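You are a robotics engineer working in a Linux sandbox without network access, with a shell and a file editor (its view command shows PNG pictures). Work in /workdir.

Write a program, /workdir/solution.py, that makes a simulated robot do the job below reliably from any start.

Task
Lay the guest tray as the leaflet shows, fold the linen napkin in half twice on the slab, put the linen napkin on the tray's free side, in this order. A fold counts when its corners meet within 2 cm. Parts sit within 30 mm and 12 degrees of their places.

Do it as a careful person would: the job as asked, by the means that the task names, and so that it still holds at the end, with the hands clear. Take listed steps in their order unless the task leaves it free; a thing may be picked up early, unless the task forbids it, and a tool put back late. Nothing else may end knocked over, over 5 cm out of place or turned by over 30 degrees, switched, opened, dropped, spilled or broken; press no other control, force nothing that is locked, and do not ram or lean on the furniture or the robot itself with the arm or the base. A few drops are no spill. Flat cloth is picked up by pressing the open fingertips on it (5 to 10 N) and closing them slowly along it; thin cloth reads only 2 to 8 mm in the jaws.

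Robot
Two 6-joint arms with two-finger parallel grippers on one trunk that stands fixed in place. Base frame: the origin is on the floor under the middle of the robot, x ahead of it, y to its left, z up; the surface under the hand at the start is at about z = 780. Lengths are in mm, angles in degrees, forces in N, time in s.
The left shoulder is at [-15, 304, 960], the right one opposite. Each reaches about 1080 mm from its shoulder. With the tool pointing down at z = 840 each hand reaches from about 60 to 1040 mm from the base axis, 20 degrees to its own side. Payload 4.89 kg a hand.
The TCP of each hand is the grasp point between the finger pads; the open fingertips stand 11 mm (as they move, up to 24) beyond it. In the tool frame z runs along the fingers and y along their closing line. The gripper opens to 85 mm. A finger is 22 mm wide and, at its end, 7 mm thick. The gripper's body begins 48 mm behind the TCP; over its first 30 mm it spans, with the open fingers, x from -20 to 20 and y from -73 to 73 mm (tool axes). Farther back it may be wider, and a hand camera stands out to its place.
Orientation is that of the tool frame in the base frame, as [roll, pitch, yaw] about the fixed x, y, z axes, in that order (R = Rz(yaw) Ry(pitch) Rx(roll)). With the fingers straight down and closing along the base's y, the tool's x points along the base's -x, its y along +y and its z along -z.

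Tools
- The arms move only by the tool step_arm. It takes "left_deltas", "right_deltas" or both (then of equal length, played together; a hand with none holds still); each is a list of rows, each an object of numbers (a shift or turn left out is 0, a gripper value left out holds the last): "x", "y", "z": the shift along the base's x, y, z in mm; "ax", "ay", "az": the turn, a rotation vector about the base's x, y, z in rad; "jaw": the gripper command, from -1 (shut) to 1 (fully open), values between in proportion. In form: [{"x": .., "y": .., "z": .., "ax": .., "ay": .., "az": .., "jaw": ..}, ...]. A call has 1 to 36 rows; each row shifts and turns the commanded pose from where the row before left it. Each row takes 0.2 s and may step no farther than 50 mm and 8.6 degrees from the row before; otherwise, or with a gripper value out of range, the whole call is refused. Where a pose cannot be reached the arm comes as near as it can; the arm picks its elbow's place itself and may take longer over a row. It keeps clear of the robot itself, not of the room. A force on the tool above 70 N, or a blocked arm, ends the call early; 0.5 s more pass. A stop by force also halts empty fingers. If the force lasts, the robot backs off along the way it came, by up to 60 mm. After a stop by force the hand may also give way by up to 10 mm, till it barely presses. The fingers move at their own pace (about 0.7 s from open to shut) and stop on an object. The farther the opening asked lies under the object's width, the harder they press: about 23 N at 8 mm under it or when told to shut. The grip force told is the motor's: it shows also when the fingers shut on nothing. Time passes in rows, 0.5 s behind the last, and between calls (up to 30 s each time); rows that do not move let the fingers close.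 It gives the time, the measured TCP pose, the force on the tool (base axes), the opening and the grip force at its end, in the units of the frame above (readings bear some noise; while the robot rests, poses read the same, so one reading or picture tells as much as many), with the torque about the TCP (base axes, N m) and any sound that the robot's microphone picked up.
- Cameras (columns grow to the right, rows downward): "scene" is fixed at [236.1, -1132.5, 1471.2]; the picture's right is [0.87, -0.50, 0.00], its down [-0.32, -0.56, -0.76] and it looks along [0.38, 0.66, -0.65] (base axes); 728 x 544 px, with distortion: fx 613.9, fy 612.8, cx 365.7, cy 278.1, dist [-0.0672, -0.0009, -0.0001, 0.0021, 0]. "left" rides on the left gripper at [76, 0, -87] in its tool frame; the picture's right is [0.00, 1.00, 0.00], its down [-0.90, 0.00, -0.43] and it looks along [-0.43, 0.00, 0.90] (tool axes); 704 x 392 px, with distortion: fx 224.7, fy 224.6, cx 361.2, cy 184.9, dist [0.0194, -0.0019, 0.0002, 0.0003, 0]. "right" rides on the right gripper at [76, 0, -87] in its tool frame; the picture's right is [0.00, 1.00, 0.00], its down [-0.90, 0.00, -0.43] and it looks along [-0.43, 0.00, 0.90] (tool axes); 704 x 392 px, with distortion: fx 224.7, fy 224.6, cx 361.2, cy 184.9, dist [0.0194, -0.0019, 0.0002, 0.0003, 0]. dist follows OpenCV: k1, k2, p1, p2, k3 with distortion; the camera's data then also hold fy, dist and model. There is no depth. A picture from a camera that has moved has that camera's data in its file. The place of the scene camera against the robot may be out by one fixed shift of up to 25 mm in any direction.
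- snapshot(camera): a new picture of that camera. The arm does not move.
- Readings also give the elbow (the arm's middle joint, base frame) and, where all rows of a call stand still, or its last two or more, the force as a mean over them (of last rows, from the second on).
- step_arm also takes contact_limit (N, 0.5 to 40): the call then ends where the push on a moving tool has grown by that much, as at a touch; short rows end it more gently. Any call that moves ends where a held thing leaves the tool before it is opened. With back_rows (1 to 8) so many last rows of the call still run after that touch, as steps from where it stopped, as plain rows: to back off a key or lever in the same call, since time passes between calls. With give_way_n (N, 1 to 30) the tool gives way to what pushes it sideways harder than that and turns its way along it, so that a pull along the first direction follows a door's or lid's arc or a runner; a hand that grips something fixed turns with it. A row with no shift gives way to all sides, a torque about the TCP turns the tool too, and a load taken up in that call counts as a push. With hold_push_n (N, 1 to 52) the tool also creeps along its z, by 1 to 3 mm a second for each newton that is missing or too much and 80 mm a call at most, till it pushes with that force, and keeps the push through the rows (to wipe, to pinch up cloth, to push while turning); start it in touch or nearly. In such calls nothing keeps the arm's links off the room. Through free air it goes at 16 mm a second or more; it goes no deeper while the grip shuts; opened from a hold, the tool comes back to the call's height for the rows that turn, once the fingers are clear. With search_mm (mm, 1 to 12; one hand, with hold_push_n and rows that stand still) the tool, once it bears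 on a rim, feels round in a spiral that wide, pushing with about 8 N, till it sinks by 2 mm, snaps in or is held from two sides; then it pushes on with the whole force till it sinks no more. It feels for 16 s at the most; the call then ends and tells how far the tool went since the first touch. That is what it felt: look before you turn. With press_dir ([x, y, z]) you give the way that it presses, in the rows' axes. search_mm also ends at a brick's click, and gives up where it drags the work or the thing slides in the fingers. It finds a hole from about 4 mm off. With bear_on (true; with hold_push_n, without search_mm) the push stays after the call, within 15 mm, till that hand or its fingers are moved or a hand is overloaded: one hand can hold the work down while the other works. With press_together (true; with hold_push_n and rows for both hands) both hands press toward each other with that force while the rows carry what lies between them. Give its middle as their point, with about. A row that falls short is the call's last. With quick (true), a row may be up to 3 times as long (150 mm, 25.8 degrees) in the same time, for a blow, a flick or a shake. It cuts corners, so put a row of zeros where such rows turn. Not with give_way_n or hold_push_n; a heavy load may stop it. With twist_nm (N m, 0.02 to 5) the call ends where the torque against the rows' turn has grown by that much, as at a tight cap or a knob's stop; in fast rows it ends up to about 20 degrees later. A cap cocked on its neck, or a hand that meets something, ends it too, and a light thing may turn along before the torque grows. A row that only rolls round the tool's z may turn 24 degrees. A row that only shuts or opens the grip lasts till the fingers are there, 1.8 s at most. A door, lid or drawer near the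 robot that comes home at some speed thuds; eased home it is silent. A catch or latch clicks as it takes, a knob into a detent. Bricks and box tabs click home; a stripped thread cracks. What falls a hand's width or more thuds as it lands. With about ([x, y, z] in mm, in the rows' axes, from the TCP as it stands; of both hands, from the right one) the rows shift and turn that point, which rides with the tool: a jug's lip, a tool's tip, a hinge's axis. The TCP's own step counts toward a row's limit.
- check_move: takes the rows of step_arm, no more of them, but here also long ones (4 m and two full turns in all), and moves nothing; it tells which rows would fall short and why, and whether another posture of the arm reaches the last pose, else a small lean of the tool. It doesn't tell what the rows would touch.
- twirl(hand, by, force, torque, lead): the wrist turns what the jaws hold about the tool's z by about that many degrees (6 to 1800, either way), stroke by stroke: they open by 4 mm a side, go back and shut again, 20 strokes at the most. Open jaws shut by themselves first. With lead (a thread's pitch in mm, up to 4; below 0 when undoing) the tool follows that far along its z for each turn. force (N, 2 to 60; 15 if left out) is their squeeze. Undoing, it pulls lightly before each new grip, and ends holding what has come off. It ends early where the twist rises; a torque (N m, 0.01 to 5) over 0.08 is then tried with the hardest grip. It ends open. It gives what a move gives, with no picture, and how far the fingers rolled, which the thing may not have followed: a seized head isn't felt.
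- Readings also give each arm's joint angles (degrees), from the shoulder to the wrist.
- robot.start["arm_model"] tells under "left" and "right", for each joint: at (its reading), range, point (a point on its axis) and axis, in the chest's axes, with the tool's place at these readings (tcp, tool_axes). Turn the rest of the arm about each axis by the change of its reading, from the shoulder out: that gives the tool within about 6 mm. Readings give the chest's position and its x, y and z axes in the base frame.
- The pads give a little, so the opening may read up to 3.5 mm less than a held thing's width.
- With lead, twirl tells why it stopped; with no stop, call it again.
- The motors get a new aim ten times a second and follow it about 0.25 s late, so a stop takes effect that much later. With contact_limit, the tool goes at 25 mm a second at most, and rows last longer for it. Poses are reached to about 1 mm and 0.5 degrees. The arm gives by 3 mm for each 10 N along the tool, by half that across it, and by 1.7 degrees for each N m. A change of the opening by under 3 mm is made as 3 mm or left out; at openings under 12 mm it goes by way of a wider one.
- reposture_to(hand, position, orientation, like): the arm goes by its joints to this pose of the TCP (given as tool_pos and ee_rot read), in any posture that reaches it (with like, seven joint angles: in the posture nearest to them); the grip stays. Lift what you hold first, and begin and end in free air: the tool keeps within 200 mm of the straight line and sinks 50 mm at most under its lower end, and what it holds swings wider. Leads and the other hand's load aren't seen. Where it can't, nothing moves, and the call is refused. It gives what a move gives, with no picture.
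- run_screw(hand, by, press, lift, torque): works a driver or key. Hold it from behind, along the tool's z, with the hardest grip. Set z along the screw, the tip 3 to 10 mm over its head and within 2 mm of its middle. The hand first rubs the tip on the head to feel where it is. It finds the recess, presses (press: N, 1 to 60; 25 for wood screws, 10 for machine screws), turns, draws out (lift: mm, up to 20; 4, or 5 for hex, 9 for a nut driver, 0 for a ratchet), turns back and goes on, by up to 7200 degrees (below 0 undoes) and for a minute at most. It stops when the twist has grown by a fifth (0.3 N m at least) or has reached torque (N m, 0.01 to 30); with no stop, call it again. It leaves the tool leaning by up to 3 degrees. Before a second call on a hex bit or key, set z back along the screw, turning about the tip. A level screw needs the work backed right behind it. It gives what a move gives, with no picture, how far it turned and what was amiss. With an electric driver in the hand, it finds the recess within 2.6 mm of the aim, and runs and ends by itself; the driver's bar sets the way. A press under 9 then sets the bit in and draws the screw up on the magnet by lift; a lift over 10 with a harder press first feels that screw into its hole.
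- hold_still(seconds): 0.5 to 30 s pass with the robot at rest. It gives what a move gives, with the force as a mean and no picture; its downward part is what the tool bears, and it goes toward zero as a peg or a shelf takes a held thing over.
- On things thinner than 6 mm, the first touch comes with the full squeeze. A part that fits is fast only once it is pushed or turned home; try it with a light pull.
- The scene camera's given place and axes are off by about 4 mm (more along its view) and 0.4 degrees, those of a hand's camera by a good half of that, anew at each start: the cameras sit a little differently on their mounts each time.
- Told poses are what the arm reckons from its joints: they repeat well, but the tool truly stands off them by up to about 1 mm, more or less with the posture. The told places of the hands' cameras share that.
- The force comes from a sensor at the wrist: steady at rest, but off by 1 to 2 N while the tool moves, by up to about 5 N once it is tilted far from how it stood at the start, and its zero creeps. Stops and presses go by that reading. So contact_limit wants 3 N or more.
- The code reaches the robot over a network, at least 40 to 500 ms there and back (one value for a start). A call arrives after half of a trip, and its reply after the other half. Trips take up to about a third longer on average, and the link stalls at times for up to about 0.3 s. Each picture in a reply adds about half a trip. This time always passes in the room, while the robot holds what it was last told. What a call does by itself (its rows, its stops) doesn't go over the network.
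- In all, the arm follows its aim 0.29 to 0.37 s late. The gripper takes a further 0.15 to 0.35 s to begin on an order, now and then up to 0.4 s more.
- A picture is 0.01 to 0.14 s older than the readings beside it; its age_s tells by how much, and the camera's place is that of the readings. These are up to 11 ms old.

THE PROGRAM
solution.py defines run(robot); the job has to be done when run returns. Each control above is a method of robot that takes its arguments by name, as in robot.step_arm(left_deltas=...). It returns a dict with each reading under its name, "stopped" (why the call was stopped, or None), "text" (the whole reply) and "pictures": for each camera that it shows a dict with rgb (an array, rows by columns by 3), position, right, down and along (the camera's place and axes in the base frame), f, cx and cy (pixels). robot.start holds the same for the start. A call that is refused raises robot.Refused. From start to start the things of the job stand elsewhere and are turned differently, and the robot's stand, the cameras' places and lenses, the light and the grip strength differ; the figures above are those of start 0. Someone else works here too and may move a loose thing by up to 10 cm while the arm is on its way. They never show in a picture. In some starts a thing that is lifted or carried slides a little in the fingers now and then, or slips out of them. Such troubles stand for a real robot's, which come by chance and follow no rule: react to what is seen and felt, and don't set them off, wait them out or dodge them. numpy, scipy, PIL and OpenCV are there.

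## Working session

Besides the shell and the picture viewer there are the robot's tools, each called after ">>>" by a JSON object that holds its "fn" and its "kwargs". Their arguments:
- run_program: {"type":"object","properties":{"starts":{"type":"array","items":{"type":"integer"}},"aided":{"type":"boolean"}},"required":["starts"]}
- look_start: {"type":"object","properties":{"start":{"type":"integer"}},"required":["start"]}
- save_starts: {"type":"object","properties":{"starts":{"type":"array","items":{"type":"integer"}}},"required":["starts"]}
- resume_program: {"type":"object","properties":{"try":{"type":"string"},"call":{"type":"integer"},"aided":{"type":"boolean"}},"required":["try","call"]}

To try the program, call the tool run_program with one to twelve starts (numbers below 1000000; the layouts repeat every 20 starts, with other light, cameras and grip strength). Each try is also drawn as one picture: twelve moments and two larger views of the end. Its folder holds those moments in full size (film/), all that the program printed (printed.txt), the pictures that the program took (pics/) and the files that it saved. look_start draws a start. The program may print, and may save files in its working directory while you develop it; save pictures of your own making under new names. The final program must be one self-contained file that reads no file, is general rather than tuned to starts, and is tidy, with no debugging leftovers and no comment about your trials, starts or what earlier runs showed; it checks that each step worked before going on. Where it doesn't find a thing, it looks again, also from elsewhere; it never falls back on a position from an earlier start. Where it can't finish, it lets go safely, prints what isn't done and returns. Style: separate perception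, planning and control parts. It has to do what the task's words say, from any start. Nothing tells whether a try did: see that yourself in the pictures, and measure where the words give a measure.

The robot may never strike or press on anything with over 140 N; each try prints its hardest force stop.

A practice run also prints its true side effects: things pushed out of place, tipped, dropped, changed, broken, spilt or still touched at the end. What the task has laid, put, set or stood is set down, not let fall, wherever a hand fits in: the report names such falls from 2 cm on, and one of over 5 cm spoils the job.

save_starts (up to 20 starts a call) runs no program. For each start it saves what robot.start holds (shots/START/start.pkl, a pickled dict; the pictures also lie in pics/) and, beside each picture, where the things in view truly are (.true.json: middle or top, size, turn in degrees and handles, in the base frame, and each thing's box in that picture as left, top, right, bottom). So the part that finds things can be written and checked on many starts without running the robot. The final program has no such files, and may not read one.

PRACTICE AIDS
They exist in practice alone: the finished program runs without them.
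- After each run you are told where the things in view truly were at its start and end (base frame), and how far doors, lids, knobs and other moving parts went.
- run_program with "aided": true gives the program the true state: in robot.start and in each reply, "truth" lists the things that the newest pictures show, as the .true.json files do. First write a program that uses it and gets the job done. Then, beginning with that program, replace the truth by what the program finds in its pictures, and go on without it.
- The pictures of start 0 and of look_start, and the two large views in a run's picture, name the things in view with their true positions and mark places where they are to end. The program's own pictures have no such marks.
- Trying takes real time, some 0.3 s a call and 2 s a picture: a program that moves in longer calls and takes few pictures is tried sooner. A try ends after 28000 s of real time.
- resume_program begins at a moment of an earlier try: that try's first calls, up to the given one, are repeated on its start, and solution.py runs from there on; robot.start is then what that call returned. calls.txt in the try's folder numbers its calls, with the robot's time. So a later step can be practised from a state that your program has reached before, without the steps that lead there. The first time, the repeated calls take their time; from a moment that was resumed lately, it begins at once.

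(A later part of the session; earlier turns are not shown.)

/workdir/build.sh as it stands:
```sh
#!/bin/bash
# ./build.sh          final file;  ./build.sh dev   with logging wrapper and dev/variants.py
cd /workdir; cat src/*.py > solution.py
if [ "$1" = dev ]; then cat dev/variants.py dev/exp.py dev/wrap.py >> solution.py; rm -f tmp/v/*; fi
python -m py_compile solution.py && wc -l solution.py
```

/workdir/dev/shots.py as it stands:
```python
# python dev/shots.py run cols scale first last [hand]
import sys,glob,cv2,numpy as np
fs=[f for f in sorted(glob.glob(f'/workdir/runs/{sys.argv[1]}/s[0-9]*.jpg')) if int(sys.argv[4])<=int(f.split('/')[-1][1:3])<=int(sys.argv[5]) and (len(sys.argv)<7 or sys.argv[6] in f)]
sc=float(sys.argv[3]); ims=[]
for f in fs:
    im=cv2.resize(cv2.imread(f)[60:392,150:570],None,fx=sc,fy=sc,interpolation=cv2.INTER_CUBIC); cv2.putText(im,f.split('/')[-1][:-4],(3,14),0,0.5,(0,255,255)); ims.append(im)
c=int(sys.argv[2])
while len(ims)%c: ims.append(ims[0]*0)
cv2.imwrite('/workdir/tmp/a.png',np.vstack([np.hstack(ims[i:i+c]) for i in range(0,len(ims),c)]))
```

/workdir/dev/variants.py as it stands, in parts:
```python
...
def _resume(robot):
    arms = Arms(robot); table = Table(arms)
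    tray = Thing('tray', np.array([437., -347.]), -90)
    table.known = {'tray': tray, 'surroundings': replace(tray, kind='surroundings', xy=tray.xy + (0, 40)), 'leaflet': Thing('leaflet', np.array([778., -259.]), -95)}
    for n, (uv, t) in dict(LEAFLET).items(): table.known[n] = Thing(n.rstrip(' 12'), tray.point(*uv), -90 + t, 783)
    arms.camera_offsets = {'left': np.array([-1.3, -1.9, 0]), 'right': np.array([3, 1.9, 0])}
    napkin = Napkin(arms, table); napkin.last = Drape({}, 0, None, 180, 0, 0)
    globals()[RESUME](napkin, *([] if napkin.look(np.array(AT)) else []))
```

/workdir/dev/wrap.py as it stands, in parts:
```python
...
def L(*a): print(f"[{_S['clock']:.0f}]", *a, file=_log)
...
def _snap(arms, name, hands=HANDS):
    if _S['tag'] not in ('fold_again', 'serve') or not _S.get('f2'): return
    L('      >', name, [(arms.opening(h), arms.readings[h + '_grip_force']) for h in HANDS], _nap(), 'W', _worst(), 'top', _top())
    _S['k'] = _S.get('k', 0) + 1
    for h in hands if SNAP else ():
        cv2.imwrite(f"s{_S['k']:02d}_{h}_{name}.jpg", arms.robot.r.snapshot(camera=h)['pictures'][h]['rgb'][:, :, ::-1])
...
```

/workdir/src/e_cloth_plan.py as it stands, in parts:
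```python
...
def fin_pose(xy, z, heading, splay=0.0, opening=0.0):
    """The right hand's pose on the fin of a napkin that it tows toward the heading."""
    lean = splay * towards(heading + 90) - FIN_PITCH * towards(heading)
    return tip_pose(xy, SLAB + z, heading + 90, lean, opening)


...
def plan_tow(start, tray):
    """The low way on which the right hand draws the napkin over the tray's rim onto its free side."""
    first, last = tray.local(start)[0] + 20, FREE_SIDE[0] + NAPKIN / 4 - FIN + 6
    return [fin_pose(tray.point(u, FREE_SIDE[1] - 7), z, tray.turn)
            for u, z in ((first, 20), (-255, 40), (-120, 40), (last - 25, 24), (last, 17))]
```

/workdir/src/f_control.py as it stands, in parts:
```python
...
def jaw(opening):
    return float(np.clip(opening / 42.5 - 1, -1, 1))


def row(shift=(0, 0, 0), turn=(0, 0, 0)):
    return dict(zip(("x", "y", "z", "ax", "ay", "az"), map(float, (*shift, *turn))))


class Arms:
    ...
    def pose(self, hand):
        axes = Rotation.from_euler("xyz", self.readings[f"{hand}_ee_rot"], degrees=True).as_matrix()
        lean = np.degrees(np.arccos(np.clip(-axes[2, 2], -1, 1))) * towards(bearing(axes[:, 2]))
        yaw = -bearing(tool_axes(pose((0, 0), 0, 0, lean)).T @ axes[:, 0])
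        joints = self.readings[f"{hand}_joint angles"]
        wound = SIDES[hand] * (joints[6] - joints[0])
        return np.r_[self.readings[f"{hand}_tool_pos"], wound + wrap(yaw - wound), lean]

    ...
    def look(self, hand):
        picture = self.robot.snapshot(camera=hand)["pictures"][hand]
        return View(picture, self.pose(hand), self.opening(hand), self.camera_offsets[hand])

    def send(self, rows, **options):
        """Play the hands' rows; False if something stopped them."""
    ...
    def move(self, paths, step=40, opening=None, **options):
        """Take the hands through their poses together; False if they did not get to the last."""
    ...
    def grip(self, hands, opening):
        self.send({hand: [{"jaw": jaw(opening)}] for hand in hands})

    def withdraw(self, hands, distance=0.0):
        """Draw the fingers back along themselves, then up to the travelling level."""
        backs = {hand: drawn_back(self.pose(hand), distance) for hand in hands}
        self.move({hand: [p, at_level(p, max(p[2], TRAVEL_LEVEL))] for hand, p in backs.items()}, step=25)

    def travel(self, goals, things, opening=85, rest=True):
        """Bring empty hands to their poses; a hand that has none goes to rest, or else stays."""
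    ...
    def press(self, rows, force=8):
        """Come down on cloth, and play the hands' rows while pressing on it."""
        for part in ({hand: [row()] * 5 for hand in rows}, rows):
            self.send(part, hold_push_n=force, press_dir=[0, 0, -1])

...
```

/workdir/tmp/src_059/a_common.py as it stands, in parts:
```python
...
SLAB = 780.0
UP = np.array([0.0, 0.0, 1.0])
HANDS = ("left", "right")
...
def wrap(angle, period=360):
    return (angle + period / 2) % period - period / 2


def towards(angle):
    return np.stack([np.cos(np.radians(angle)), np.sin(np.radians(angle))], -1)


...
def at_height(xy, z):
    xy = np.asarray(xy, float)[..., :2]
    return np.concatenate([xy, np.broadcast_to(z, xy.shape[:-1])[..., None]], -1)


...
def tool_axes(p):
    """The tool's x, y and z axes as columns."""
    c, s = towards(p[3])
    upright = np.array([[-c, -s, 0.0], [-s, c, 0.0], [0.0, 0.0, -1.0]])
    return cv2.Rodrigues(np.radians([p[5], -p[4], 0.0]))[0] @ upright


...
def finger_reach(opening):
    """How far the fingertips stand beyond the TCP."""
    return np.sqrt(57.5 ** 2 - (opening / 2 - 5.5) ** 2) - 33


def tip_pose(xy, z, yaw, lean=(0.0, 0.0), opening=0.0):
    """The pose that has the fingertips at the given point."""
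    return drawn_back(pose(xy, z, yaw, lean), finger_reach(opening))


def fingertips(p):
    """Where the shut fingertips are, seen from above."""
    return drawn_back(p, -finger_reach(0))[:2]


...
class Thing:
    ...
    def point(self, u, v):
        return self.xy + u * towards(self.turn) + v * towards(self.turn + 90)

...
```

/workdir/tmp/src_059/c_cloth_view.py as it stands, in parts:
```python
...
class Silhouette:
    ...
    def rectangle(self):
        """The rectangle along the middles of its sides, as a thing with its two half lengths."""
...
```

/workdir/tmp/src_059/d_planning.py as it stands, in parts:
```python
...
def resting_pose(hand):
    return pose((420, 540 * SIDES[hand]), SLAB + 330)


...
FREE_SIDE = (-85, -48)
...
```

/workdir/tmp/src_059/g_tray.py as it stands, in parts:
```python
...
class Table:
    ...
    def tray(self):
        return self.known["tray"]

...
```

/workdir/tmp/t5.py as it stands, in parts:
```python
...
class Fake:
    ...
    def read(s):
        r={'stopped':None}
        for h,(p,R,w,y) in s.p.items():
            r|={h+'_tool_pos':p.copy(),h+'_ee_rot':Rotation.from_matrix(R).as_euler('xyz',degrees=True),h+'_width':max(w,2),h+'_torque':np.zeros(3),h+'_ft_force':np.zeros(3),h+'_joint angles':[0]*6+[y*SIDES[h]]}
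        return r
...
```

```bash
cd /workdir; tail -n +5 runs/062_start62/log.txt | cut -c1-230; python dev/shots.py 062_start62 5 0.75 6 30
```

```text
[230] DRAPE fold_again {'right': [547.0, 114.0, 0.0], 'left': [646.0, 114.0, -180.0]} tail 90 end [389.  -2.] head -90 hang 112 room [18.3 -8.7]
[239]       push 5 [(40.3, 7.8), (40.7, 8.0)]
[243]       push 11 [(11.5, 8.8), (11.1, 8.8)]
[244]     bite [11.1, 11.5] [[664, -9, 781], [665, -7, 783], [666, 233, 782], [666, 237, 781]]
[248]       push 5 [(42.4, 7.3), (42.4, 8.2)]
[252]       push 11 [(11.5, 9.2), (11.5, 8.0)]
[253]     bite [11.5, 11.5] [[666, 5, 781], [667, 7, 783], [667, 221, 782], [668, 224, 781]]
[253]       > pre5 [(11.5, 0.3), (11.5, 0.3)] [[666, 5, 781], [667, 7, 783], [667, 221, 782], [668, 224, 781]] W 219.0 top [(30.0, [1.0, 1.0, 4.0, 2.0])]
[255]       > grip5 [(4.4, 4.7), (4.8, 6.6)] [[664, 5, 781], [664, 7, 783], [666, 219, 782], [666, 222, 781]] W 217.0 top [(29.0, [1.0, 1.0, 6.0, 2.0])]
[260]       > hang [(4.4, 4.0), (4.4, 5.4)] [[454, 223, 817], [453, 216, 819], [456, 233, 827], [453, 231, 818]] W 19.0 top [(173.0, [85.0, 41.0, 172.0, 170.0])]
[264]   laid ['right', 'left'] [4.4, 4.4] [[456, 107, 783], [458, 102, 781], [457, 102, 785], [456, 108, 784]] W 7.0
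[264]       > laid [(4.4, 3.7), (4.4, 5.5)] [[456, 107, 783], [458, 102, 781], [457, 102, 785], [456, 108, 784]] W 7.0 top [(37.0, [34.0, 4.0, 10.0, 36.0])]
[267]       > bent [(4.4, 3.6), (4.4, 5.0)] [[458, 98, 782], [460, 92, 781], [458, 94, 785], [457, 100, 783]] W 9.0 top [(35.0, [9.0, 3.0, 7.0, 9.0])]
[267] [[0.0, -1.9, 2.1], [0.8, -0.2, -0.5]]
[269]       > pre44 [(4.0, 3.1), (4.4, 5.0)] [[458, 100, 782], [460, 94, 781], [457, 96, 785], [456, 101, 783]] W 8.0 top [(35.0, [21.0, 3.0, 8.0, 21.0])]
[271]       > grip44 [(44.3, 0.0), (44.3, 0.1)] [[458, 99, 783], [460, 94, 781], [457, 96, 785], [456, 101, 783]] W 8.0 top [(22.0, [22.0, 3.0, 8.0, 20.0])]
[271]       > open [(44.3, 0.0), (44.3, 0.1)] [[458, 99, 783], [460, 94, 781], [457, 96, 785], [456, 101, 783]] W 8.0 top [(22.0, [22.0, 3.0, 8.0, 20.0])]
[273]       > away [(44.1, 0.0), (44.3, 0.1)] [[458, 99, 783], [460, 94, 781], [457, 96, 785], [456, 101, 783]] W 8.0 top [(12.0, [12.0, 3.0, 9.0, 10.0])]
[280]   seen 4 area 0.25 True rect [388.4  31.5] 89.3 [138.  136.3] gaps [1.1 2.9 0.7 2.3] [[458, 99, 783], [460, 94, 781], [457, 96, 785], [456, 101, 783]]
[280]       > looked [(84.8, 0.2), (85.3, 0.0)] [[458, 99, 783], [460, 94, 781], [457, 96, 785], [456, 101, 783]] W 8.0 top [(12.0, [12.0, 3.0, 9.0, 10.0])]
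[286]       > around [(50.0, 0.0), (50.0, 0.0)] [[458, 99, 783], [460, 94, 781], [457, 96, 785], [456, 101, 783]] W 8.0 top [(12.0, [12.0, 3.0, 9.0, 10.0])]
[288]       > pre5 [(50.0, 0.1), (11.5, 0.1)] [[458, 100, 783], [460, 94, 781], [457, 96, 785], [457, 102, 783]] W 9.0 top [(26.0, [3.0, 8.0, 7.0, 13.0])]
[290]       > grip5 [(50.0, 0.0), (3.6, 1.2)] [[459, 100, 783], [461, 94, 781], [458, 95, 785], [457, 102, 783]] W 9.0 top [(41.0, [3.0, 9.0, 10.0, 21.0])]
[290]       > pre4 [(50.0, 0.0), (3.6, 1.2)] [[459, 100, 783], [461, 94, 781], [458, 95, 785], [457, 102, 783]] W 9.0 top [(41.0, [3.0, 9.0, 10.0, 21.0])]
[291]       > grip4 [(50.0, 0.1), (3.6, 0.9)] [[459, 100, 783], [461, 94, 781], [458, 95, 785], [457, 102, 783]] W 9.0 top [(41.0, [3.0, 9.0, 10.0, 21.0])]
[291]       > pre3 [(50.0, 0.1), (3.6, 0.9)] [[459, 100, 783], [461, 94, 781], [458, 95, 785], [457, 102, 783]] W 9.0 top [(41.0, [3.0, 9.0, 10.0, 21.0])]
[293]       > grip3 [(50.0, 0.0), (3.6, 1.4)] [[459, 100, 783], [461, 94, 781], [458, 95, 785], [457, 102, 783]] W 9.0 top [(41.0, [3.0, 9.0, 10.0, 21.0])]
[293]       > pre2 [(50.0, 0.0), (3.6, 1.4)] [[459, 100, 783], [461, 94, 781], [458, 95, 785], [457, 102, 783]] W 9.0 top [(41.0, [3.0, 9.0, 10.0, 21.0])]
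[295]       > grip2 [(50.0, 0.1), (1.7, 44.0)] [[458, 100, 783], [461, 94, 781], [458, 92, 786], [456, 102, 783]] W 11.0 top [(42.0, [3.0, 1.0, 13.0, 19.0])]
[297]       > rim [(50.0, 0.0), (2.1, 1.2)] [[452, 16, 783], [454, 11, 781], [455, 0, 785], [449, 17, 783]] W 18.0 top [(61.0, [32.0, 3.0, 1.0, 29.0])]
[301]       > pre20 [(50.0, 0.0), (2.1, 1.5)] [[444, -188, 787], [445, -190, 784], [458, -213, 788], [441, -186, 787]] W 32.0 top [(37.0, [24.0, 7.0, 4.0, 15.0])]
[303]       > grip20 [(50.0, 0.0), (19.9, 0.0)] [[444, -188, 787], [445, -190, 784], [458, -213, 788], [441, -186, 787]] W 32.0 top [(27.0, [8.0, 7.0, 4.0, 13.0])]
[307]   seen 5 area 0.25 True rect [ 385.2 -262.2] 92.5 [138.6 136.7] gaps [3.1 0.4 3.1 8.1] [[444, -188, 787], [445, -190, 784], [458, -213, 787], [441, -186, 787]]
[307]       > end [(84.8, 0.1), (85.3, 0.0)] [[444, -188, 787], [445, -190, 784], [458, -213, 787], [441, -186, 787]] W 32.0 top [(22.0, [4.0, 7.0, 4.0, 9.0])]
[307] END cpu 2
```

View /workdir/tmp/a.png

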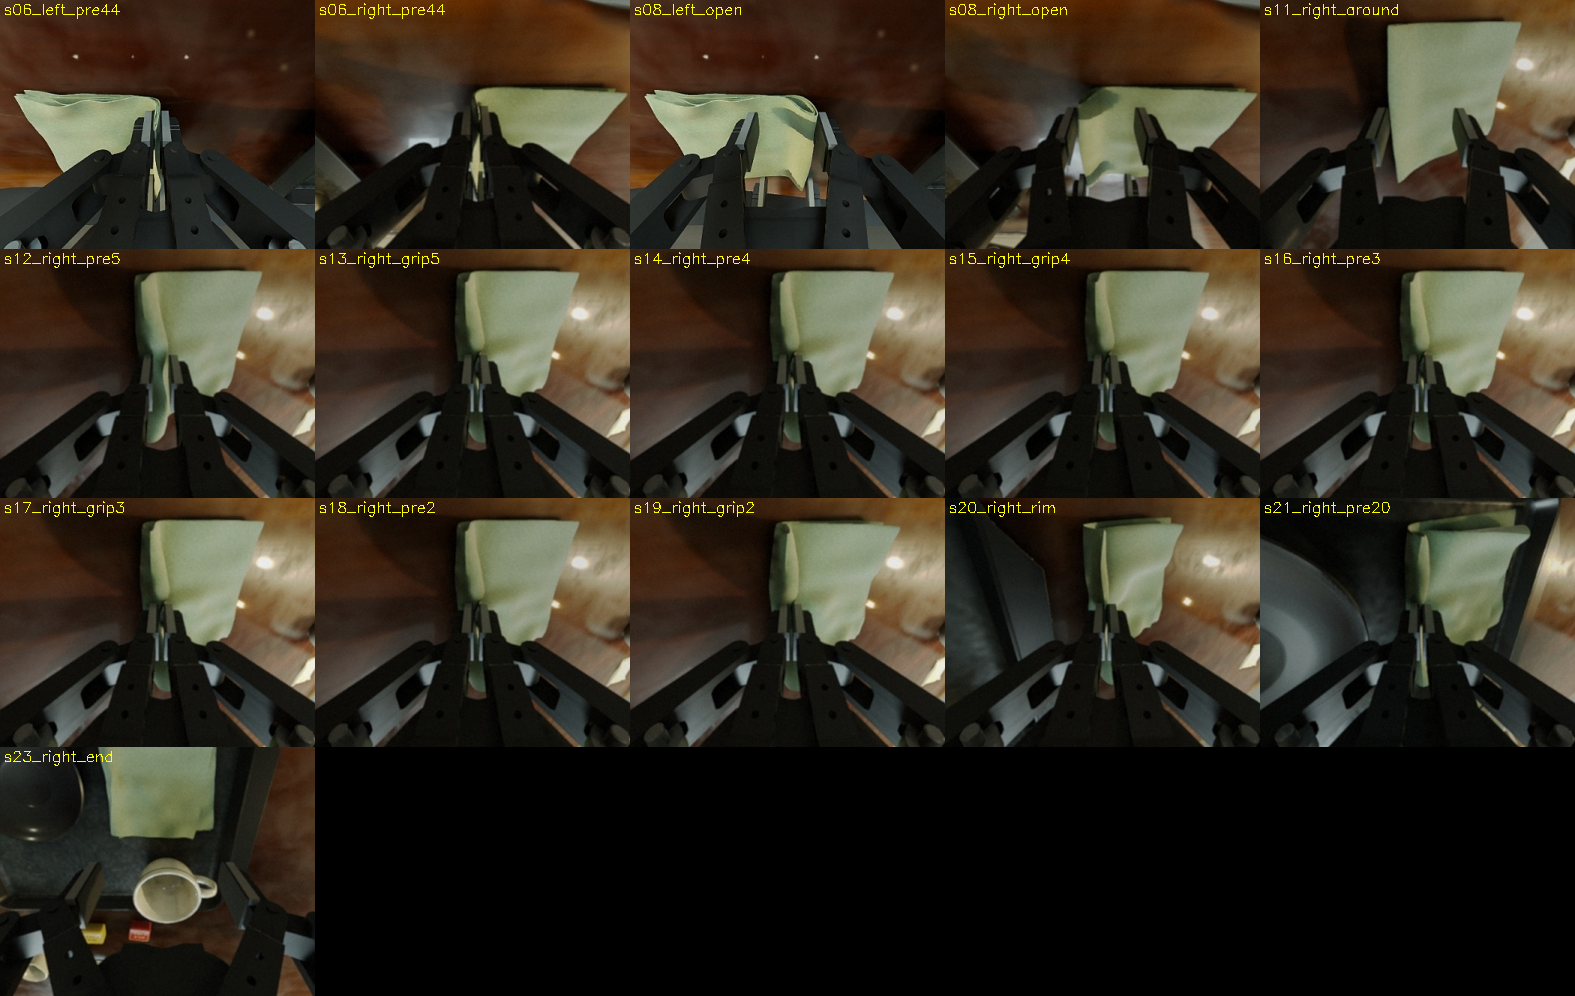

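```bash
cd /workdir
grep -nE "^ *1?[0-9]+" runs/062_start62/calls.txt | sed -n '112,130p' | cut -c1-150
```

```text
112:112 268.9 s step_arm
113:113 269.1 s snapshot
114:114 269.3 s snapshot
115:115 270.9 s step_arm
116:116 271.1 s snapshot
117:117 271.3 s snapshot
118:118 273.0 s step_arm
119:119 279.6 s step_arm
120:120 279.7 s snapshot
121:121 283.8 s step_arm
122:122 285.8 s step_arm
123:123 285.9 s snapshot
124:124 288.1 s step_arm
125:125 288.3 s snapshot
126:126 289.9 s step_arm
127:127 290.1 s snapshot
128:128 290.3 s snapshot
129:129 291.4 s step_arm
130:130 291.5 s snapshot
```

```bash
cd /workdir && cat > dev/exp.py <<'E'


def finish(s):
    arms = s.arms
    _S['tag'] = 'serve'
    way = plan_tow(fingertips(arms.pose('right')), s.table.tray)
    arms.move({'right': way[:2]}, step=16); _snap(arms, 'rim', ['right'])
    arms.move({'right': way[2:]}, step=16)
    arms.grip(['right'], 26); arms.withdraw(['right'], 50)
    s.look(s.table.tray.point(*FREE_SIDE), 200); _snap(arms, 'end', ['right'])


def hook(s):
    arms = s.arms; _S.update(tag='fold_again', f2=1)
    s.look(s.seen.centre, 230, hand='right', yaw=0)
    box, half = s.seen.rectangle(); head = -90 + wrap(box.turn, 90); fwd = towards(head)
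    spine = box.xy + ((s.seen.border - box.xy) @ fwd)[abs((s.seen.border - box.xy) @ towards(head + 90)) < 20].max() * fwd
    L('spine', spine)
    at = lambda w, z, p: tip_pose(spine + (w / 2 * np.cos(np.radians(p)) - REAR) * fwd, SLAB + z, head + 90, -p * fwd, w)
    arms.travel({'right': at(REAR + 10, 60, 5)}, s.things, REAR + 10)
    arms.move({'right': [at(REAR + 10, 9, 5)]}, step=12)
    ws = np.linspace(REAR + 10, 12, 9); P = [at(w, 0, p) for w, p in zip(ws, np.linspace(5, 14, 9))]
    rows = [dict(row((b - a)[:3] * [1, 1, 0], Rotation.from_matrix(tool_axes(b) @ tool_axes(a).T).as_rotvec()), jaw=jaw(w)) for a, b, w in zip(P, P[1:], ws[1:])]
    arms.press({'right': rows[:4]}, 6); _snap(arms, 'half', ['right'])
    arms.send({'right': rows[4:] + [row()] * 2}, hold_push_n=6, press_dir=[0, 0, -1]); _snap(arms, 'closed', ['right'])
    arms.send({'right': [row(2 * UP), row()]})
    arms.grip(['right'], 5)
    finish(s)
E
sed -i '1s/.*/VARIANTS = [dict(REAR=34)]/; 2s/.*/RESUME, SNAP, AT, CAP = "hook", True, (388., 31.), 430/' dev/variants.py
sed -i 's/napkin.look(np.array(AT)) else/napkin.look(np.array(AT), 230, hand="right", yaw=0) else/' dev/variants.py
sed -i "/s.look(s.seen.centre, 230, hand='right', yaw=0)/d" dev/exp.py
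grep -n "def look_at" -A16 src/g_tray.py; ./build.sh dev
```

```text
22:    def look_at(self, xy, distance, hand=None, **manner):
23-        hand = hand or ("left" if xy[1] > -30 else "right")
24-        self.arms.travel({hand: viewpoint(hand, np.asarray(xy, float), distance, **manner)}, self.things())
25-        return self.arms.look(hand)
26-
27-    def find_tray(self):
28-        spots = [self.tray.xy] if "tray" in self.known else []
29-        for spot in spots + [np.array(p) for p in ((500, -310), (500, 0), (500, -620), (750, -310), (500, 310))]:
30-            for rough in find([self.look_at(spot, 540, ahead=0.22)], "tray", spot, (160, 220))[:1]:
31-                self.known["tray"] = rough
32-                if rough.score > 0.25 and self.confirm_tray():
33-                    return
34-        raise Failure("the tray is not to be seen")
35-
36-    def confirm_tray(self):
37-        tray = refine([self.look_at(self.tray.xy, 420, ahead=0.2)], self.tray)
38-        if tray.score > 0.35 and length(tray.xy - self.tray.xy) < 25:
1583 solution.py
```

>>> {"fn": "resume_program", "kwargs": {"try": "062_start62", "call": 121, "aided": true}}

```text
start 62: the program ran to its end; ended at 313 s after 24 calls; force stops 0; side effects: none; picture: runs/063_start62/film.png
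truly, at the start (base frame, mm): guest tray middle [437.0, -347.0, 792.0], turned -90.0 degrees; teacup middle [696.0, -632.0, 811.0], turned -34.0 degrees; teacup middle [569.0, -28.0, 811.0], turned -29.0 degrees; creamer middle [690.0, -482.0, 813.0], turned -109.0 degrees; tea saucer middle [395.0, 29.0, 791.0], turned -94.0 degrees; wrapped tea cake middle [663.0, -391.0, 791.0], turned -94.0 degrees; wrapped rice cake middle [654.0, -300.0, 791.0], turned -98.0 degrees; linen napkin middle [330.0, -763.0, 796.0], its own corners [[367.0, -757.0, 781.0], [330.0, -845.0, 781.0], [382.0, -753.0, 801.0], [352.0, -623.0, 781.0]], 27% lying open; slab top [770.0, -250.0, 780.0], turned -90.0 degrees; tray's free side top [390.0, -262.0, 782.0], turned -90.0 degrees; tower post middle [530.0, -990.0, 894.0], turned -90.0 degrees
truly, at the end (base frame, mm): guest tray middle [437.0, -347.0, 792.0], turned -90.0 degrees; teacup middle [696.0, -632.0, 811.0], turned -34.0 degrees; teacup middle [519.0, -239.0, 814.0], turned 91.0 degrees; creamer middle [690.0, -482.0, 813.0], turned -109.0 degrees; tea saucer middle [381.0, -431.0, 794.0], turned -93.0 degrees; wrapped tea cake middle [663.0, -391.0, 791.0], turned -94.0 degrees; wrapped rice cake middle [654.0, -300.0, 791.0], turned -98.0 degrees; linen napkin middle [384.0, -255.0, 786.0], its own corners [[446.0, -183.0, 787.0], [448.0, -186.0, 784.0], [454.0, -203.0, 788.0], [443.0, -182.0, 787.0]], 26% lying open; slab top [770.0, -250.0, 780.0], turned -90.0 degrees; tray's free side top [390.0, -262.0, 782.0], turned -90.0 degrees; large cup middle [589.0, 458.0, 814.0], turned 58.0 degrees
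```

```bash
cd /workdir; cut -c1-230 runs/063_start62/log.txt; python dev/shots.py 063_start62 4 0.95 1 30
```

```text
[0] variant 0 {'REAR': '34'} 063_start62
[286]   seen 1 area 0.25 True rect [388.   32.1] 89.2 [137.9 135. ] gaps [0.7 2.6 1.4 2.9] [[458, 99, 783], [460, 94, 781], [457, 96, 785], [456, 101, 783]]
[286] spine [387.  -37.9]
[292]       push 5 [(44.1, 2.9)]
[293]       push 4 [(28.8, 9.1)]
[293]       > half [(44.3, 0.0), (28.8, 1.9)] [[458, 99, 783], [460, 94, 781], [457, 96, 785], [456, 101, 783]] W 8.0 top [(12.0, [12.0, 3.0, 9.0, 10.0])]
[295]       push 6 [(12.4, 7.3)]
[295]       > closed [(44.3, 0.0), (12.4, 2.2)] [[458, 103, 783], [461, 97, 781], [458, 99, 785], [457, 105, 783]] W 9.0 top [(16.0, [3.0, 10.0, 12.0, 13.0])]
[297]       > pre5 [(44.3, 0.0), (12.4, 1.5)] [[458, 103, 783], [461, 97, 781], [458, 99, 785], [457, 105, 783]] W 9.0 top [(16.0, [3.0, 10.0, 12.0, 13.0])]
[298]       > grip5 [(44.3, 0.0), (9.7, 22.6)] [[458, 103, 783], [461, 97, 781], [457, 98, 785], [457, 105, 783]] W 9.0 top [(16.0, [3.0, 13.0, 11.0, 12.0])]
[301]       > rim [(44.3, 0.2), (9.7, 22.3)] [[453, 17, 783], [455, 11, 781], [454, 1, 785], [451, 17, 784]] W 16.0 top [(54.0, [42.0, 3.0, 1.0, 38.0])]
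[305]       > pre26 [(44.3, 0.1), (9.7, 21.8)] [[446, -183, 787], [448, -186, 784], [453, -203, 788], [443, -182, 787]] W 23.0 top [(29.0, [8.0, 7.0, 4.0, 10.0])]
[306]       > grip26 [(44.3, 0.0), (25.6, 0.0)] [[446, -183, 787], [448, -186, 784], [454, -203, 788], [443, -182, 787]] W 24.0 top [(23.0, [4.0, 7.0, 4.0, 6.0])]
[313]   seen 3 area 0.25 True rect [ 382.3 -256.5] 91.0 [139.7 137. ] gaps [6.7 2.9 3.4 5.2] [[446, -183, 787], [448, -186, 784], [454, -203, 788], [443, -182, 787]]
[313]       > end [(85.3, 0.1), (85.3, 0.1)] [[446, -183, 787], [448, -186, 784], [454, -203, 788], [443, -182, 787]] W 24.0 top [(23.0, [4.0, 7.0, 4.0, 5.0])]
[313] END cpu 1
```

View /workdir/tmp/a.png

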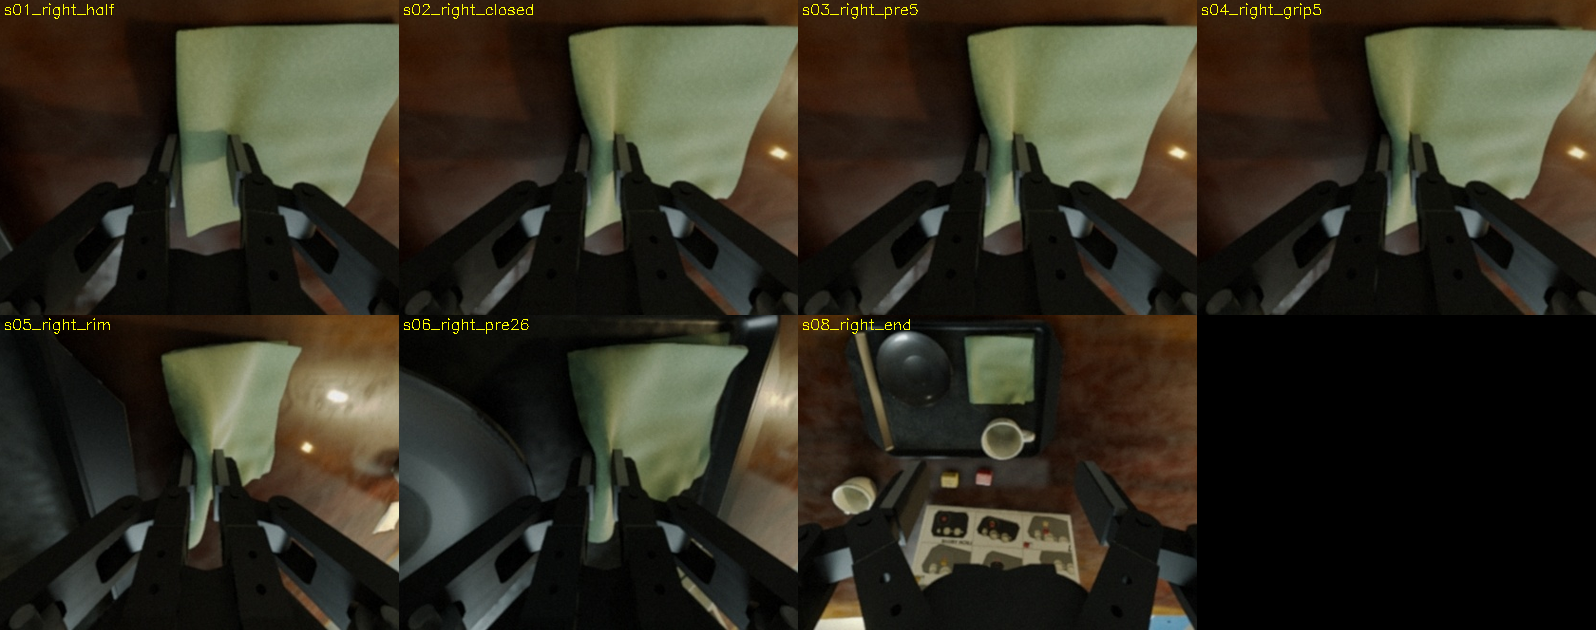

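```bash
cd /workdir
sed -n 1,135p src/d_planning.py
```

```text
# ---------------------------------------------------------------- planning: arms and room

SIDES = {"left": 1, "right": -1}
CAMERA = np.array([76.0, 0.0, -87.0])
TRAVEL_LEVEL = SLAB + 120
GRIPPER_BALLS = np.array([
    (0, 0, 8, 17), (0, 22, -22, 22), (0, -22, -22, 22), (0, 45, -50, 22), (0, -45, -50, 22),
    (0, 48, -80, 24), (0, -48, -80, 24), (0, 0, -75, 30), (0, 0, -115, 40), (50, 0, -100, 22),
    (80, 0, -97, 28), (-38, 0, -100, 24), (0, 0, -160, 44), (0, 0, -200, 44), (0, 0, -245, 50)], float)
# Upright cylinders round a thing: offset along its turn, radius, height.
POSTS = {"cup": [(0, 46, 63), (60, 13, 56)], "creamer": [(0, 28, 66), (20, 12, 66)], "saucer": [(0, 76, 20)],
         "tea cake": [(-4, 24, 22), (4, 24, 22)], "rice cake": [(-4, 24, 22), (4, 24, 22)], "napkin": [(0, 120, 50)]}


def shoulder(hand):
    return np.array([60.0, 420.0 * SIDES[hand], 960.0])


def wrist_and_heading(hand, p):
    wrist = drawn_back(p, 242)[:3]
    out = (wrist - shoulder(hand))[:2]
    return wrist, bearing(out) + SIDES[hand] * np.degrees(np.arcsin(134 / max(length(out), 134)))


def unwound(hand, p):
    """The same pose, its yaw counted within the range of the last joint."""
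    heading = wrist_and_heading(hand, p)[1]
    return np.r_[p[:3], heading + wrap(p[3] - heading), p[4:]]


def arm_shape(hand, p):
    """Balls (x, y, z, radius) that cover the arm, and the slack to the limits of its reach."""
    axes, base = tool_axes(p), shoulder(hand)
    wrist, heading = wrist_and_heading(hand, p)
    ahead, across = at_height(towards([heading, heading + 90]), 0.0)
    offset = np.cross(axes[:, 2], across)
    knee = wrist - 100 * offset / length(offset)
    far, high = (knee - base) @ ahead, knee[2] - base[2]
    span = np.hypot(far, high)
    rise = np.arctan2(high, far) + np.arccos(np.clip((425 ** 2 + span ** 2 - 392 ** 2) / (850 * span), -1, 1))
    elbow, out = base + 425 * (np.cos(rise) * ahead + np.sin(rise) * UP), SIDES[hand] * across
    links = [(base - 138 * out, elbow - 138 * out, 58, 10), (elbow - 7 * out, knee + 127 * out, 48, 10),
             (knee + 127 * out, knee, 46, 4), (knee, wrist, 46, 4)]
    balls = [np.linspace(np.r_[start, radius], np.r_[end, radius], count) for start, end, radius, count in links]
    balls.append(np.c_[p[:3] + GRIPPER_BALLS[:, :3] @ axes.T, GRIPPER_BALLS[:, 3]])
    wound = p[3] - heading + wrap(bearing(-offset @ axes) - p[3] + heading)
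    return np.vstack(balls), min(805 - span, span - 172, 3 * (172 - abs(wound)))


def slack(hand, p):
    return arm_shape(hand, p)[1]


def gripper_points(p, opening):
    tip, half = finger_reach(opening), opening / 2
    quarter = [(11, half, tip), (11, half + 7, tip), (11, half + 13, tip - 20), (15, half + 22, tip - 32),
               (19, half + 30, tip - 42), (19, 71, -70), (19, 71, -92), (19, 0, -48)]
    points = [(sx * x, sy * y, z) for x, y, z in quarter for sx in (-1, 1) for sy in (-1, 1)]
    return p[:3] + np.array(points + list(product((-55, 60, 100), (-21, 21), (-80, -118)))) @ tool_axes(p).T


def clearance(points, things):
    """How far each point keeps from the things."""
    room = np.full(points.shape[:-1], 300.0)
    for thing in things:
        u, v = np.moveaxis(thing.local(points[..., :2]), -1, 0)
        z = points[..., 2] - thing.foot
        if thing.kind == "leaflet":
            solids = [(abs(u) - 212, z - 267, 0.47 * z - 0.88 * v, v - 300)]
        elif thing.kind == "tray":
            solids = [(abs(u) - 216, abs(v) - 152, z - 23, np.minimum(170 - abs(u), 132 - abs(v)))]
        elif thing.kind == "surroundings":
            solids = [(565 - u, z - 320), (u + 745, z - 110), (560 - v, z - 110)]
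        else:
            solids = [(np.hypot(u - offset, v) - radius, z - top) for offset, radius, top in POSTS[thing.kind]]
        room = np.min([room] + [np.max(solid, 0) for solid in solids], 0)
    return room


def room_at(poses, things, opening):
    """The least of the hands' clearance, the arms' slack and the gap between the arms."""
    rooms, shapes = [], []
    for hand, p in poses.items():
        balls, spare = arm_shape(hand, p)
        links = np.vstack([balls[:-len(GRIPPER_BALLS)], balls[-3:]])
        rooms += [spare, clearance(gripper_points(p, opening), things).min(),
                  (np.minimum(clearance(links[:, :3], things), links[:, 2] - SLAB) - links[:, 3]).min()]
        shapes.append(balls)
    if len(shapes) == 2:
        a, b = shapes
        rooms.append((length(a[:, None, :3] - b[:, :3]) - a[:, 3:] - b[:, 3]).min())
    return min(rooms)


def in_steps(paths, step, turn):
    """Paths of equally many poses, cut into rows that are short enough for all hands."""
    paths = np.array(paths)
    legs = np.diff(paths, axis=1)
    counts = np.maximum(length(legs[..., :3]) / step, length(legs[..., 3:]) / turn).max(0)
    rows = [np.linspace(paths[:, i], paths[:, i + 1], max(2, 1 + int(np.ceil(count))))[1:]
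            for i, count in enumerate(counts) if count > 1e-6 or i == len(counts) - 1]
    return np.concatenate([paths[None, :, 0]] + rows).swapaxes(0, 1)


def room_along(paths, things, opening):
    """The least room on the way, after its first pose."""
    rows = in_steps(list(paths.values()), 60, 25).swapaxes(0, 1)[1:]
    return min(room_at(dict(zip(paths, row)), things, opening) for row in rows)


def transit(starts, goals, things, opening):
    """Ways for both empty hands: up, across and down, with a bend where the straight way is barred."""
    best, best_room = None, -np.inf
    for back, up, aside in ((0, 0, 0), (80, 0, 0), (-80, 60, 0), (0, 60, 120), (160, 60, 0), (80, 160, 0)):
        paths = {}
        for hand in HANDS:
            if hand not in goals:
                paths[hand] = [starts[hand]] * 5
                continue
            first, last = (at_level(p, max(p[2], TRAVEL_LEVEL)) for p in (starts[hand], goals[hand]))
            middle = shifted((first + last) / 2, (-back, aside * SIDES[hand], up))
            paths[hand] = [starts[hand], first, middle, last, goals[hand]]
        room = room_along({hand: path[1:4] for hand, path in paths.items()}, things, opening)
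        if room > best_room:
            best, best_room = {hand: paths[hand][1:] for hand in goals}, room
        if room > 4:
            break
    return best, best_room


def within_reach(hand, pose_for, xy):
    """The first of ever more leaning poses that the arm reaches."""
    out = towards(bearing(xy - shoulder(hand)[:2]))
    poses = [pose_for(lean * out) for lean in (0, 8, -8, 16, -16, 24, 32, 40, 48)]
    return max(poses, key=lambda p: min(slack(hand, p), 12))
```

```bash
cd /workdir && cat > dev/grip2.py <<'E'
exec(open('/workdir/dev/pt.py').read()); exec(''.join(open(f'/workdir/src/{n}').read() for n in ('d_planning.py','e_cloth_plan.py')))
from scipy.spatial import cKDTree
def solid(p,w):
    tip,h=finger_reach(w),w/2; P=[]
    prof=[(tip,11,h,h+7),(tip-20,11,h,h+13),(tip-32,15,h,h+22),(tip-38,19,h,h+27),(tip-42,19,h-2,h+30),(-48,19,0,h/2+48),(-70,20,0,71),(-92,20,0,71),(-100,20,0,40)]
    for a,b in zip(prof,prof[1:]):
        for t in np.linspace(0,1,10):
            z,x,y0,y1=np.array(a)*(1-t)+np.array(b)*t
            P+=[(sx,sy*y,z) for sx in np.linspace(-x,x,9) for y in np.linspace(y0,y1,8) for sy in (1,-1)]
    P+=[(38*np.cos(a),38*np.sin(a),z) for a in np.linspace(0,6.28,40) for z in np.linspace(-100,-250,30)]
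    P+=[(x,y,z) for x in list(np.linspace(-55,-30,5))+list(np.linspace(38,100,8)) for y in np.linspace(-21,21,7) for z in np.linspace(-82,-120,8)]
    return p[:3]+np.array(P)@tool_axes(p).T
def gap(a,wa,b,wb): return cKDTree(solid(a,wa)).query(solid(b,wb))[0].min()
E
cat > tmp/t21.py <<'E'
exec(open('/workdir/dev/grip2.py').read())
for lean in (20,26,33):
  for back in (12,22):
    l=tip_pose((400,back-11*np.cos(np.radians(lean))),SLAB+4+11*np.sin(np.radians(lean)),-90,(0,-lean),50); out=[]
    for pitch in (45,55):
      for w in (18,28):
        for deep in (12,22):
          s,c=np.sin(np.radians(pitch)),np.cos(np.radians(pitch))
          r=tip_pose((400,deep+w/2*c),SLAB+1.5+(w/2+7)*s,0,(0,pitch),w)
          out.append((pitch,w,deep,round(gap(l,50,r,w))))
    print(lean,back,out)
for pitch in (45,50,55,60):
  for w in (14,18,28):
    s=np.sin(np.radians(pitch)); r=tip_pose((400,0),SLAB+1.5+(w/2+7)*s,0,(0,pitch),w); P=solid(r,w); low=P[P[:,2]<SLAB+28]
    print(pitch,w,'lowest',(P[:,2].min()-SLAB).round(1),'below 28 up to',low[:,1].min().round())
E
python tmp/t21.py
```

```text
20 12 [(45, 18, 12, 0), (45, 18, 22, 0), (45, 28, 12, 0), (45, 28, 22, 0), (55, 18, 12, 1), (55, 18, 22, 0), (55, 28, 12, 0), (55, 28, 22, 0)]
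20 22 [(45, 18, 12, 1), (45, 18, 22, 0), (45, 28, 12, 1), (45, 28, 22, 0), (55, 18, 12, 3), (55, 18, 22, 1), (55, 28, 12, 1), (55, 28, 22, 0)]
26 12 [(45, 18, 12, 0), (45, 18, 22, 0), (45, 28, 12, 0), (45, 28, 22, 0), (55, 18, 12, 1), (55, 18, 22, 1), (55, 28, 12, 1), (55, 28, 22, 0)]
26 22 [(45, 18, 12, 2), (45, 18, 22, 0), (45, 28, 12, 1), (45, 28, 22, 0), (55, 18, 12, 8), (55, 18, 22, 1), (55, 28, 12, 2), (55, 28, 22, 1)]
33 12 [(45, 18, 12, 1), (45, 18, 22, 0), (45, 28, 12, 0), (45, 28, 22, 0), (55, 18, 12, 5), (55, 18, 22, 0), (55, 28, 12, 2), (55, 28, 22, 1)]
33 22 [(45, 18, 12, 6), (45, 18, 22, 1), (45, 28, 12, 1), (45, 28, 22, 0), (55, 18, 12, 13), (55, 18, 22, 5), (55, 28, 12, 8), (55, 28, 22, 2)]
45 14 lowest 1.5 below 28 up to -114.0
45 18 lowest 1.5 below 28 up to -101.0
45 28 lowest 1.5 below 28 up to -86.0
50 14 lowest 1.5 below 28 up to -129.0
50 18 lowest 1.5 below 28 up to -127.0
50 28 lowest 1.5 below 28 up to -121.0
55 14 lowest 1.5 below 28 up to -136.0
55 18 lowest 1.5 below 28 up to -136.0
55 28 lowest 1.5 below 28 up to -136.0
60 14 lowest -0.6 below 28 up to -136.0
60 18 lowest 1.1 below 28 up to -136.0
60 28 lowest 1.5 below 28 up to -136.0
```

```bash
cd /workdir && cat >> dev/exp.py <<'E'


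def arch(s):
    arms = s.arms; _S.update(tag='fold_again', f2=1)
    box, half = s.seen.rectangle(); head = -90 + wrap(box.turn, 90); fwd = towards(head)
    spine = box.xy + ((s.seen.border - box.xy) @ fwd)[abs((s.seen.border - box.xy) @ towards(head + 90)) < 20].max() * fwd
    left = lambda z, w: tip_pose(spine - (BACK - 9) * fwd, SLAB + z, head, 33 * fwd, w)
    arms.travel({'left': left(60, 80)}, s.things, 80)
    arms.move({'left': [left(16, 80)]}, step=15)
    before = arms.pose('left')
    arms.press({'left': [row(at_height(-10 * fwd, 0.))] * 7 + [row()] * 2}, 6); _snap(arms, 'slid', ['left'])
    spine = spine + (arms.pose('left') - before)[:2]
    arms.send({'left': [{'jaw': jaw(w)} for w in np.linspace(76, 50, 6)] + [row()] * 2}, hold_push_n=6, press_dir=[0, 0, -1]); _snap(arms, 'arch', ['left'])
    def right(deep, p=55, w=18, up=1.5):
        return tip_pose(spine - (deep + w / 2 * np.cos(np.radians(p))) * fwd, SLAB + up + (w / 2 + 7) * np.sin(np.radians(p)), head + 90, -p * fwd, w)
    arms.travel({'right': right(-40, up=50)}, s.things, 18, rest=False)
    arms.move({'right': [right(-25)]}, step=15); _snap(arms, 'before', HANDS)
    arms.move({'right': [right(DEEP)]}, step=6); _snap(arms, 'in', HANDS)
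    arms.send({'left': [{'jaw': jaw(w)} for w in np.linspace(56, 78, 5)] + [row()] * 2}, hold_push_n=5, press_dir=[0, 0, -1]); _snap(arms, 'flat', HANDS)
    arms.send({'left': [row(at_height(-10 * fwd, 8.0))] + [row(at_height(-10 * fwd, 0.0))] * 2})
    arms.press({'left': [row()] * 2}, 4)
    arms.move({'right': [right(25)]}, step=5); _snap(arms, 'deep', HANDS)
    arms.grip(['right'], 4.5)
    arms.withdraw(['left'], 50)
    arms.travel({'left': resting_pose('left')}, s.things, rest=False)
    arms.move({'right': [fin_pose(spine - 5 * fwd, 18, head)]}, step=8); _snap(arms, 'up', ['right'])
    finish(s)
E
sed -i '1s/.*/VARIANTS = [dict(BACK=28, DEEP=16)]/; 2s/"hook"/"arch"/' dev/variants.py; ./build.sh dev
```

```text
1610 solution.py
```

>>> {"fn": "resume_program", "kwargs": {"try": "062_start62", "call": 121, "aided": true}}

```text
start 62: the program ran to its end; ended at 349 s after 47 calls; force stops 0; side effects: none; picture: runs/064_start62/film.png
truly, at the start (base frame, mm): guest tray middle [437.0, -347.0, 792.0], turned -90.0 degrees; teacup middle [696.0, -632.0, 811.0], turned -34.0 degrees; teacup middle [569.0, -28.0, 811.0], turned -29.0 degrees; creamer middle [690.0, -482.0, 813.0], turned -109.0 degrees; tea saucer middle [395.0, 29.0, 791.0], turned -94.0 degrees; wrapped tea cake middle [663.0, -391.0, 791.0], turned -94.0 degrees; wrapped rice cake middle [654.0, -300.0, 791.0], turned -98.0 degrees; linen napkin middle [330.0, -763.0, 796.0], its own corners [[367.0, -757.0, 781.0], [330.0, -845.0, 781.0], [382.0, -753.0, 801.0], [352.0, -623.0, 781.0]], 27% lying open; slab top [770.0, -250.0, 780.0], turned -90.0 degrees; tray's free side top [390.0, -262.0, 782.0], turned -90.0 degrees; tower post middle [530.0,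 -990.0, 894.0], turned -90.0 degrees
truly, at the end (base frame, mm): guest tray middle [437.0, -347.0, 792.0], turned -90.0 degrees; teacup middle [696.0, -632.0, 811.0], turned -34.0 degrees; teacup middle [519.0, -239.0, 814.0], turned 91.0 degrees; creamer middle [690.0, -482.0, 813.0], turned -109.0 degrees; tea saucer middle [381.0, -431.0, 794.0], turned -93.0 degrees; wrapped tea cake middle [663.0, -391.0, 791.0], turned -94.0 degrees; wrapped rice cake middle [654.0, -300.0, 791.0], turned -98.0 degrees; linen napkin middle [390.0, 111.0, 783.0], its own corners [[455.0, 177.0, 783.0], [457.0, 171.0, 781.0], [451.0, 177.0, 784.0], [453.0, 179.0, 783.0]], 25% lying open; slab top [770.0, -250.0, 780.0], turned -90.0 degrees; tray's free side top [390.0, -262.0, 782.0], turned -90.0 degrees
```

```bash
cd /workdir; cut -c1-230 runs/064_start62/log.txt; python dev/shots.py 064_start62 4 0.95 1 30
```

```text
[0] variant 0 {'BACK': '28', 'DEEP': '16'} 064_start62
[286]   seen 1 area 0.25 True rect [388.   32.3] 89.3 [137.5 135.1] gaps [0.8 2.3 0.8 2.9] [[458, 99, 783], [460, 94, 781], [457, 96, 785], [456, 101, 783]]
[294]       push 5 [(80.0, 4.1)]
[296]       push 9 [(80.4, 5.7)]
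[296]       > slid [(80.4, 1.5), (80.0, 0.0)] [[457, 169, 783], [459, 163, 781], [456, 165, 785], [455, 170, 783]] W 8.0 top [(13.0, [12.0, 3.0, 9.0, 12.0])]
[300]       push 8 [(49.6, 5.4)]
[300]       > arch [(49.6, 1.7), (80.0, 0.0)] [[456, 162, 782], [458, 156, 781], [455, 158, 784], [455, 164, 783]] W 9.0 top [(30.0, [2.0, 10.0, 11.0, 10.0])]
[306]       > before [(49.6, 1.7), (17.6, 0.0)] [[456, 162, 782], [458, 156, 781], [455, 158, 784], [455, 164, 783]] W 9.0 top [(30.0, [2.0, 10.0, 11.0, 10.0])]
[308]       > in [(49.6, 1.5), (17.6, 0.0)] [[456, 162, 782], [458, 156, 781], [455, 159, 785], [455, 164, 783]] W 9.0 top [(27.0, [2.0, 10.0, 12.0, 12.0])]
[311]       push 7 [(78.8, 5.3)]
[311]       > flat [(78.8, 1.8), (17.6, 0.1)] [[456, 168, 783], [459, 162, 781], [455, 164, 785], [455, 169, 783]] W 8.0 top [(24.0, [12.0, 3.0, 8.0, 15.0])]
[314]       push 5 [(78.8, 4.5)]
[316]       push 2 [(78.8, 4.4)]
[317]       > deep [(78.8, 1.4), (17.6, 0.0)] [[455, 175, 783], [458, 169, 781], [452, 175, 785], [453, 176, 783]] W 9.0 top [(23.0, [14.0, 3.0, 3.0, 9.0])]
[317]       > pre4 [(78.8, 1.4), (17.6, 0.0)] [[455, 175, 783], [458, 169, 781], [452, 175, 785], [453, 176, 783]] W 9.0 top [(23.0, [14.0, 3.0, 3.0, 9.0])]
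[320]       > grip4 [(78.8, 1.3), (4.8, 0.1)] [[455, 175, 783], [458, 169, 781], [452, 175, 784], [453, 177, 783]] W 10.0 top [(24.0, [15.0, 3.0, 3.0, 22.0])]
[327] STOPPED stopped in row 4 (right hand): the held thing left the tool; the commanded pose is now the measured one
[327]       > up [(85.3, 0.2), (4.8, 0.0)] [[455, 177, 783], [457, 171, 781], [451, 177, 784], [453, 179, 783]] W 9.0 top [(15.0, [15.0, 3.0, 3.0, 11.0])]
[330]       > rim [(85.3, 0.0), (4.8, 0.1)] [[455, 177, 783], [457, 171, 781], [451, 177, 784], [453, 179, 783]] W 9.0 top [(15.0, [15.0, 3.0, 3.0, 11.0])]
[334]       > pre26 [(85.3, 0.0), (4.8, 0.0)] [[455, 177, 783], [457, 171, 781], [451, 177, 784], [453, 179, 783]] W 9.0 top [(15.0, [15.0, 3.0, 3.0, 11.0])]
[336]       > grip26 [(85.3, 0.1), (25.6, 0.0)] [[455, 177, 783], [457, 171, 781], [451, 177, 784], [453, 179, 783]] W 9.0 top [(15.0, [15.0, 3.0, 3.0, 11.0])]
[339] search napkin
[348]   seen 5 area 0.24 True rect [388.4 109.2] 93.2 [134.1 133.9] gaps [2.8 2.8 2.9 3.9] [[455, 177, 783], [457, 171, 781], [451, 177, 784], [453, 179, 783]]
[348]       > end [(85.3, 0.0), (85.3, 0.1)] [[455, 177, 783], [457, 171, 781], [451, 177, 784], [453, 179, 783]] W 9.0 top [(15.0, [15.0, 3.0, 3.0, 11.0])]
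[348] END cpu 1
```

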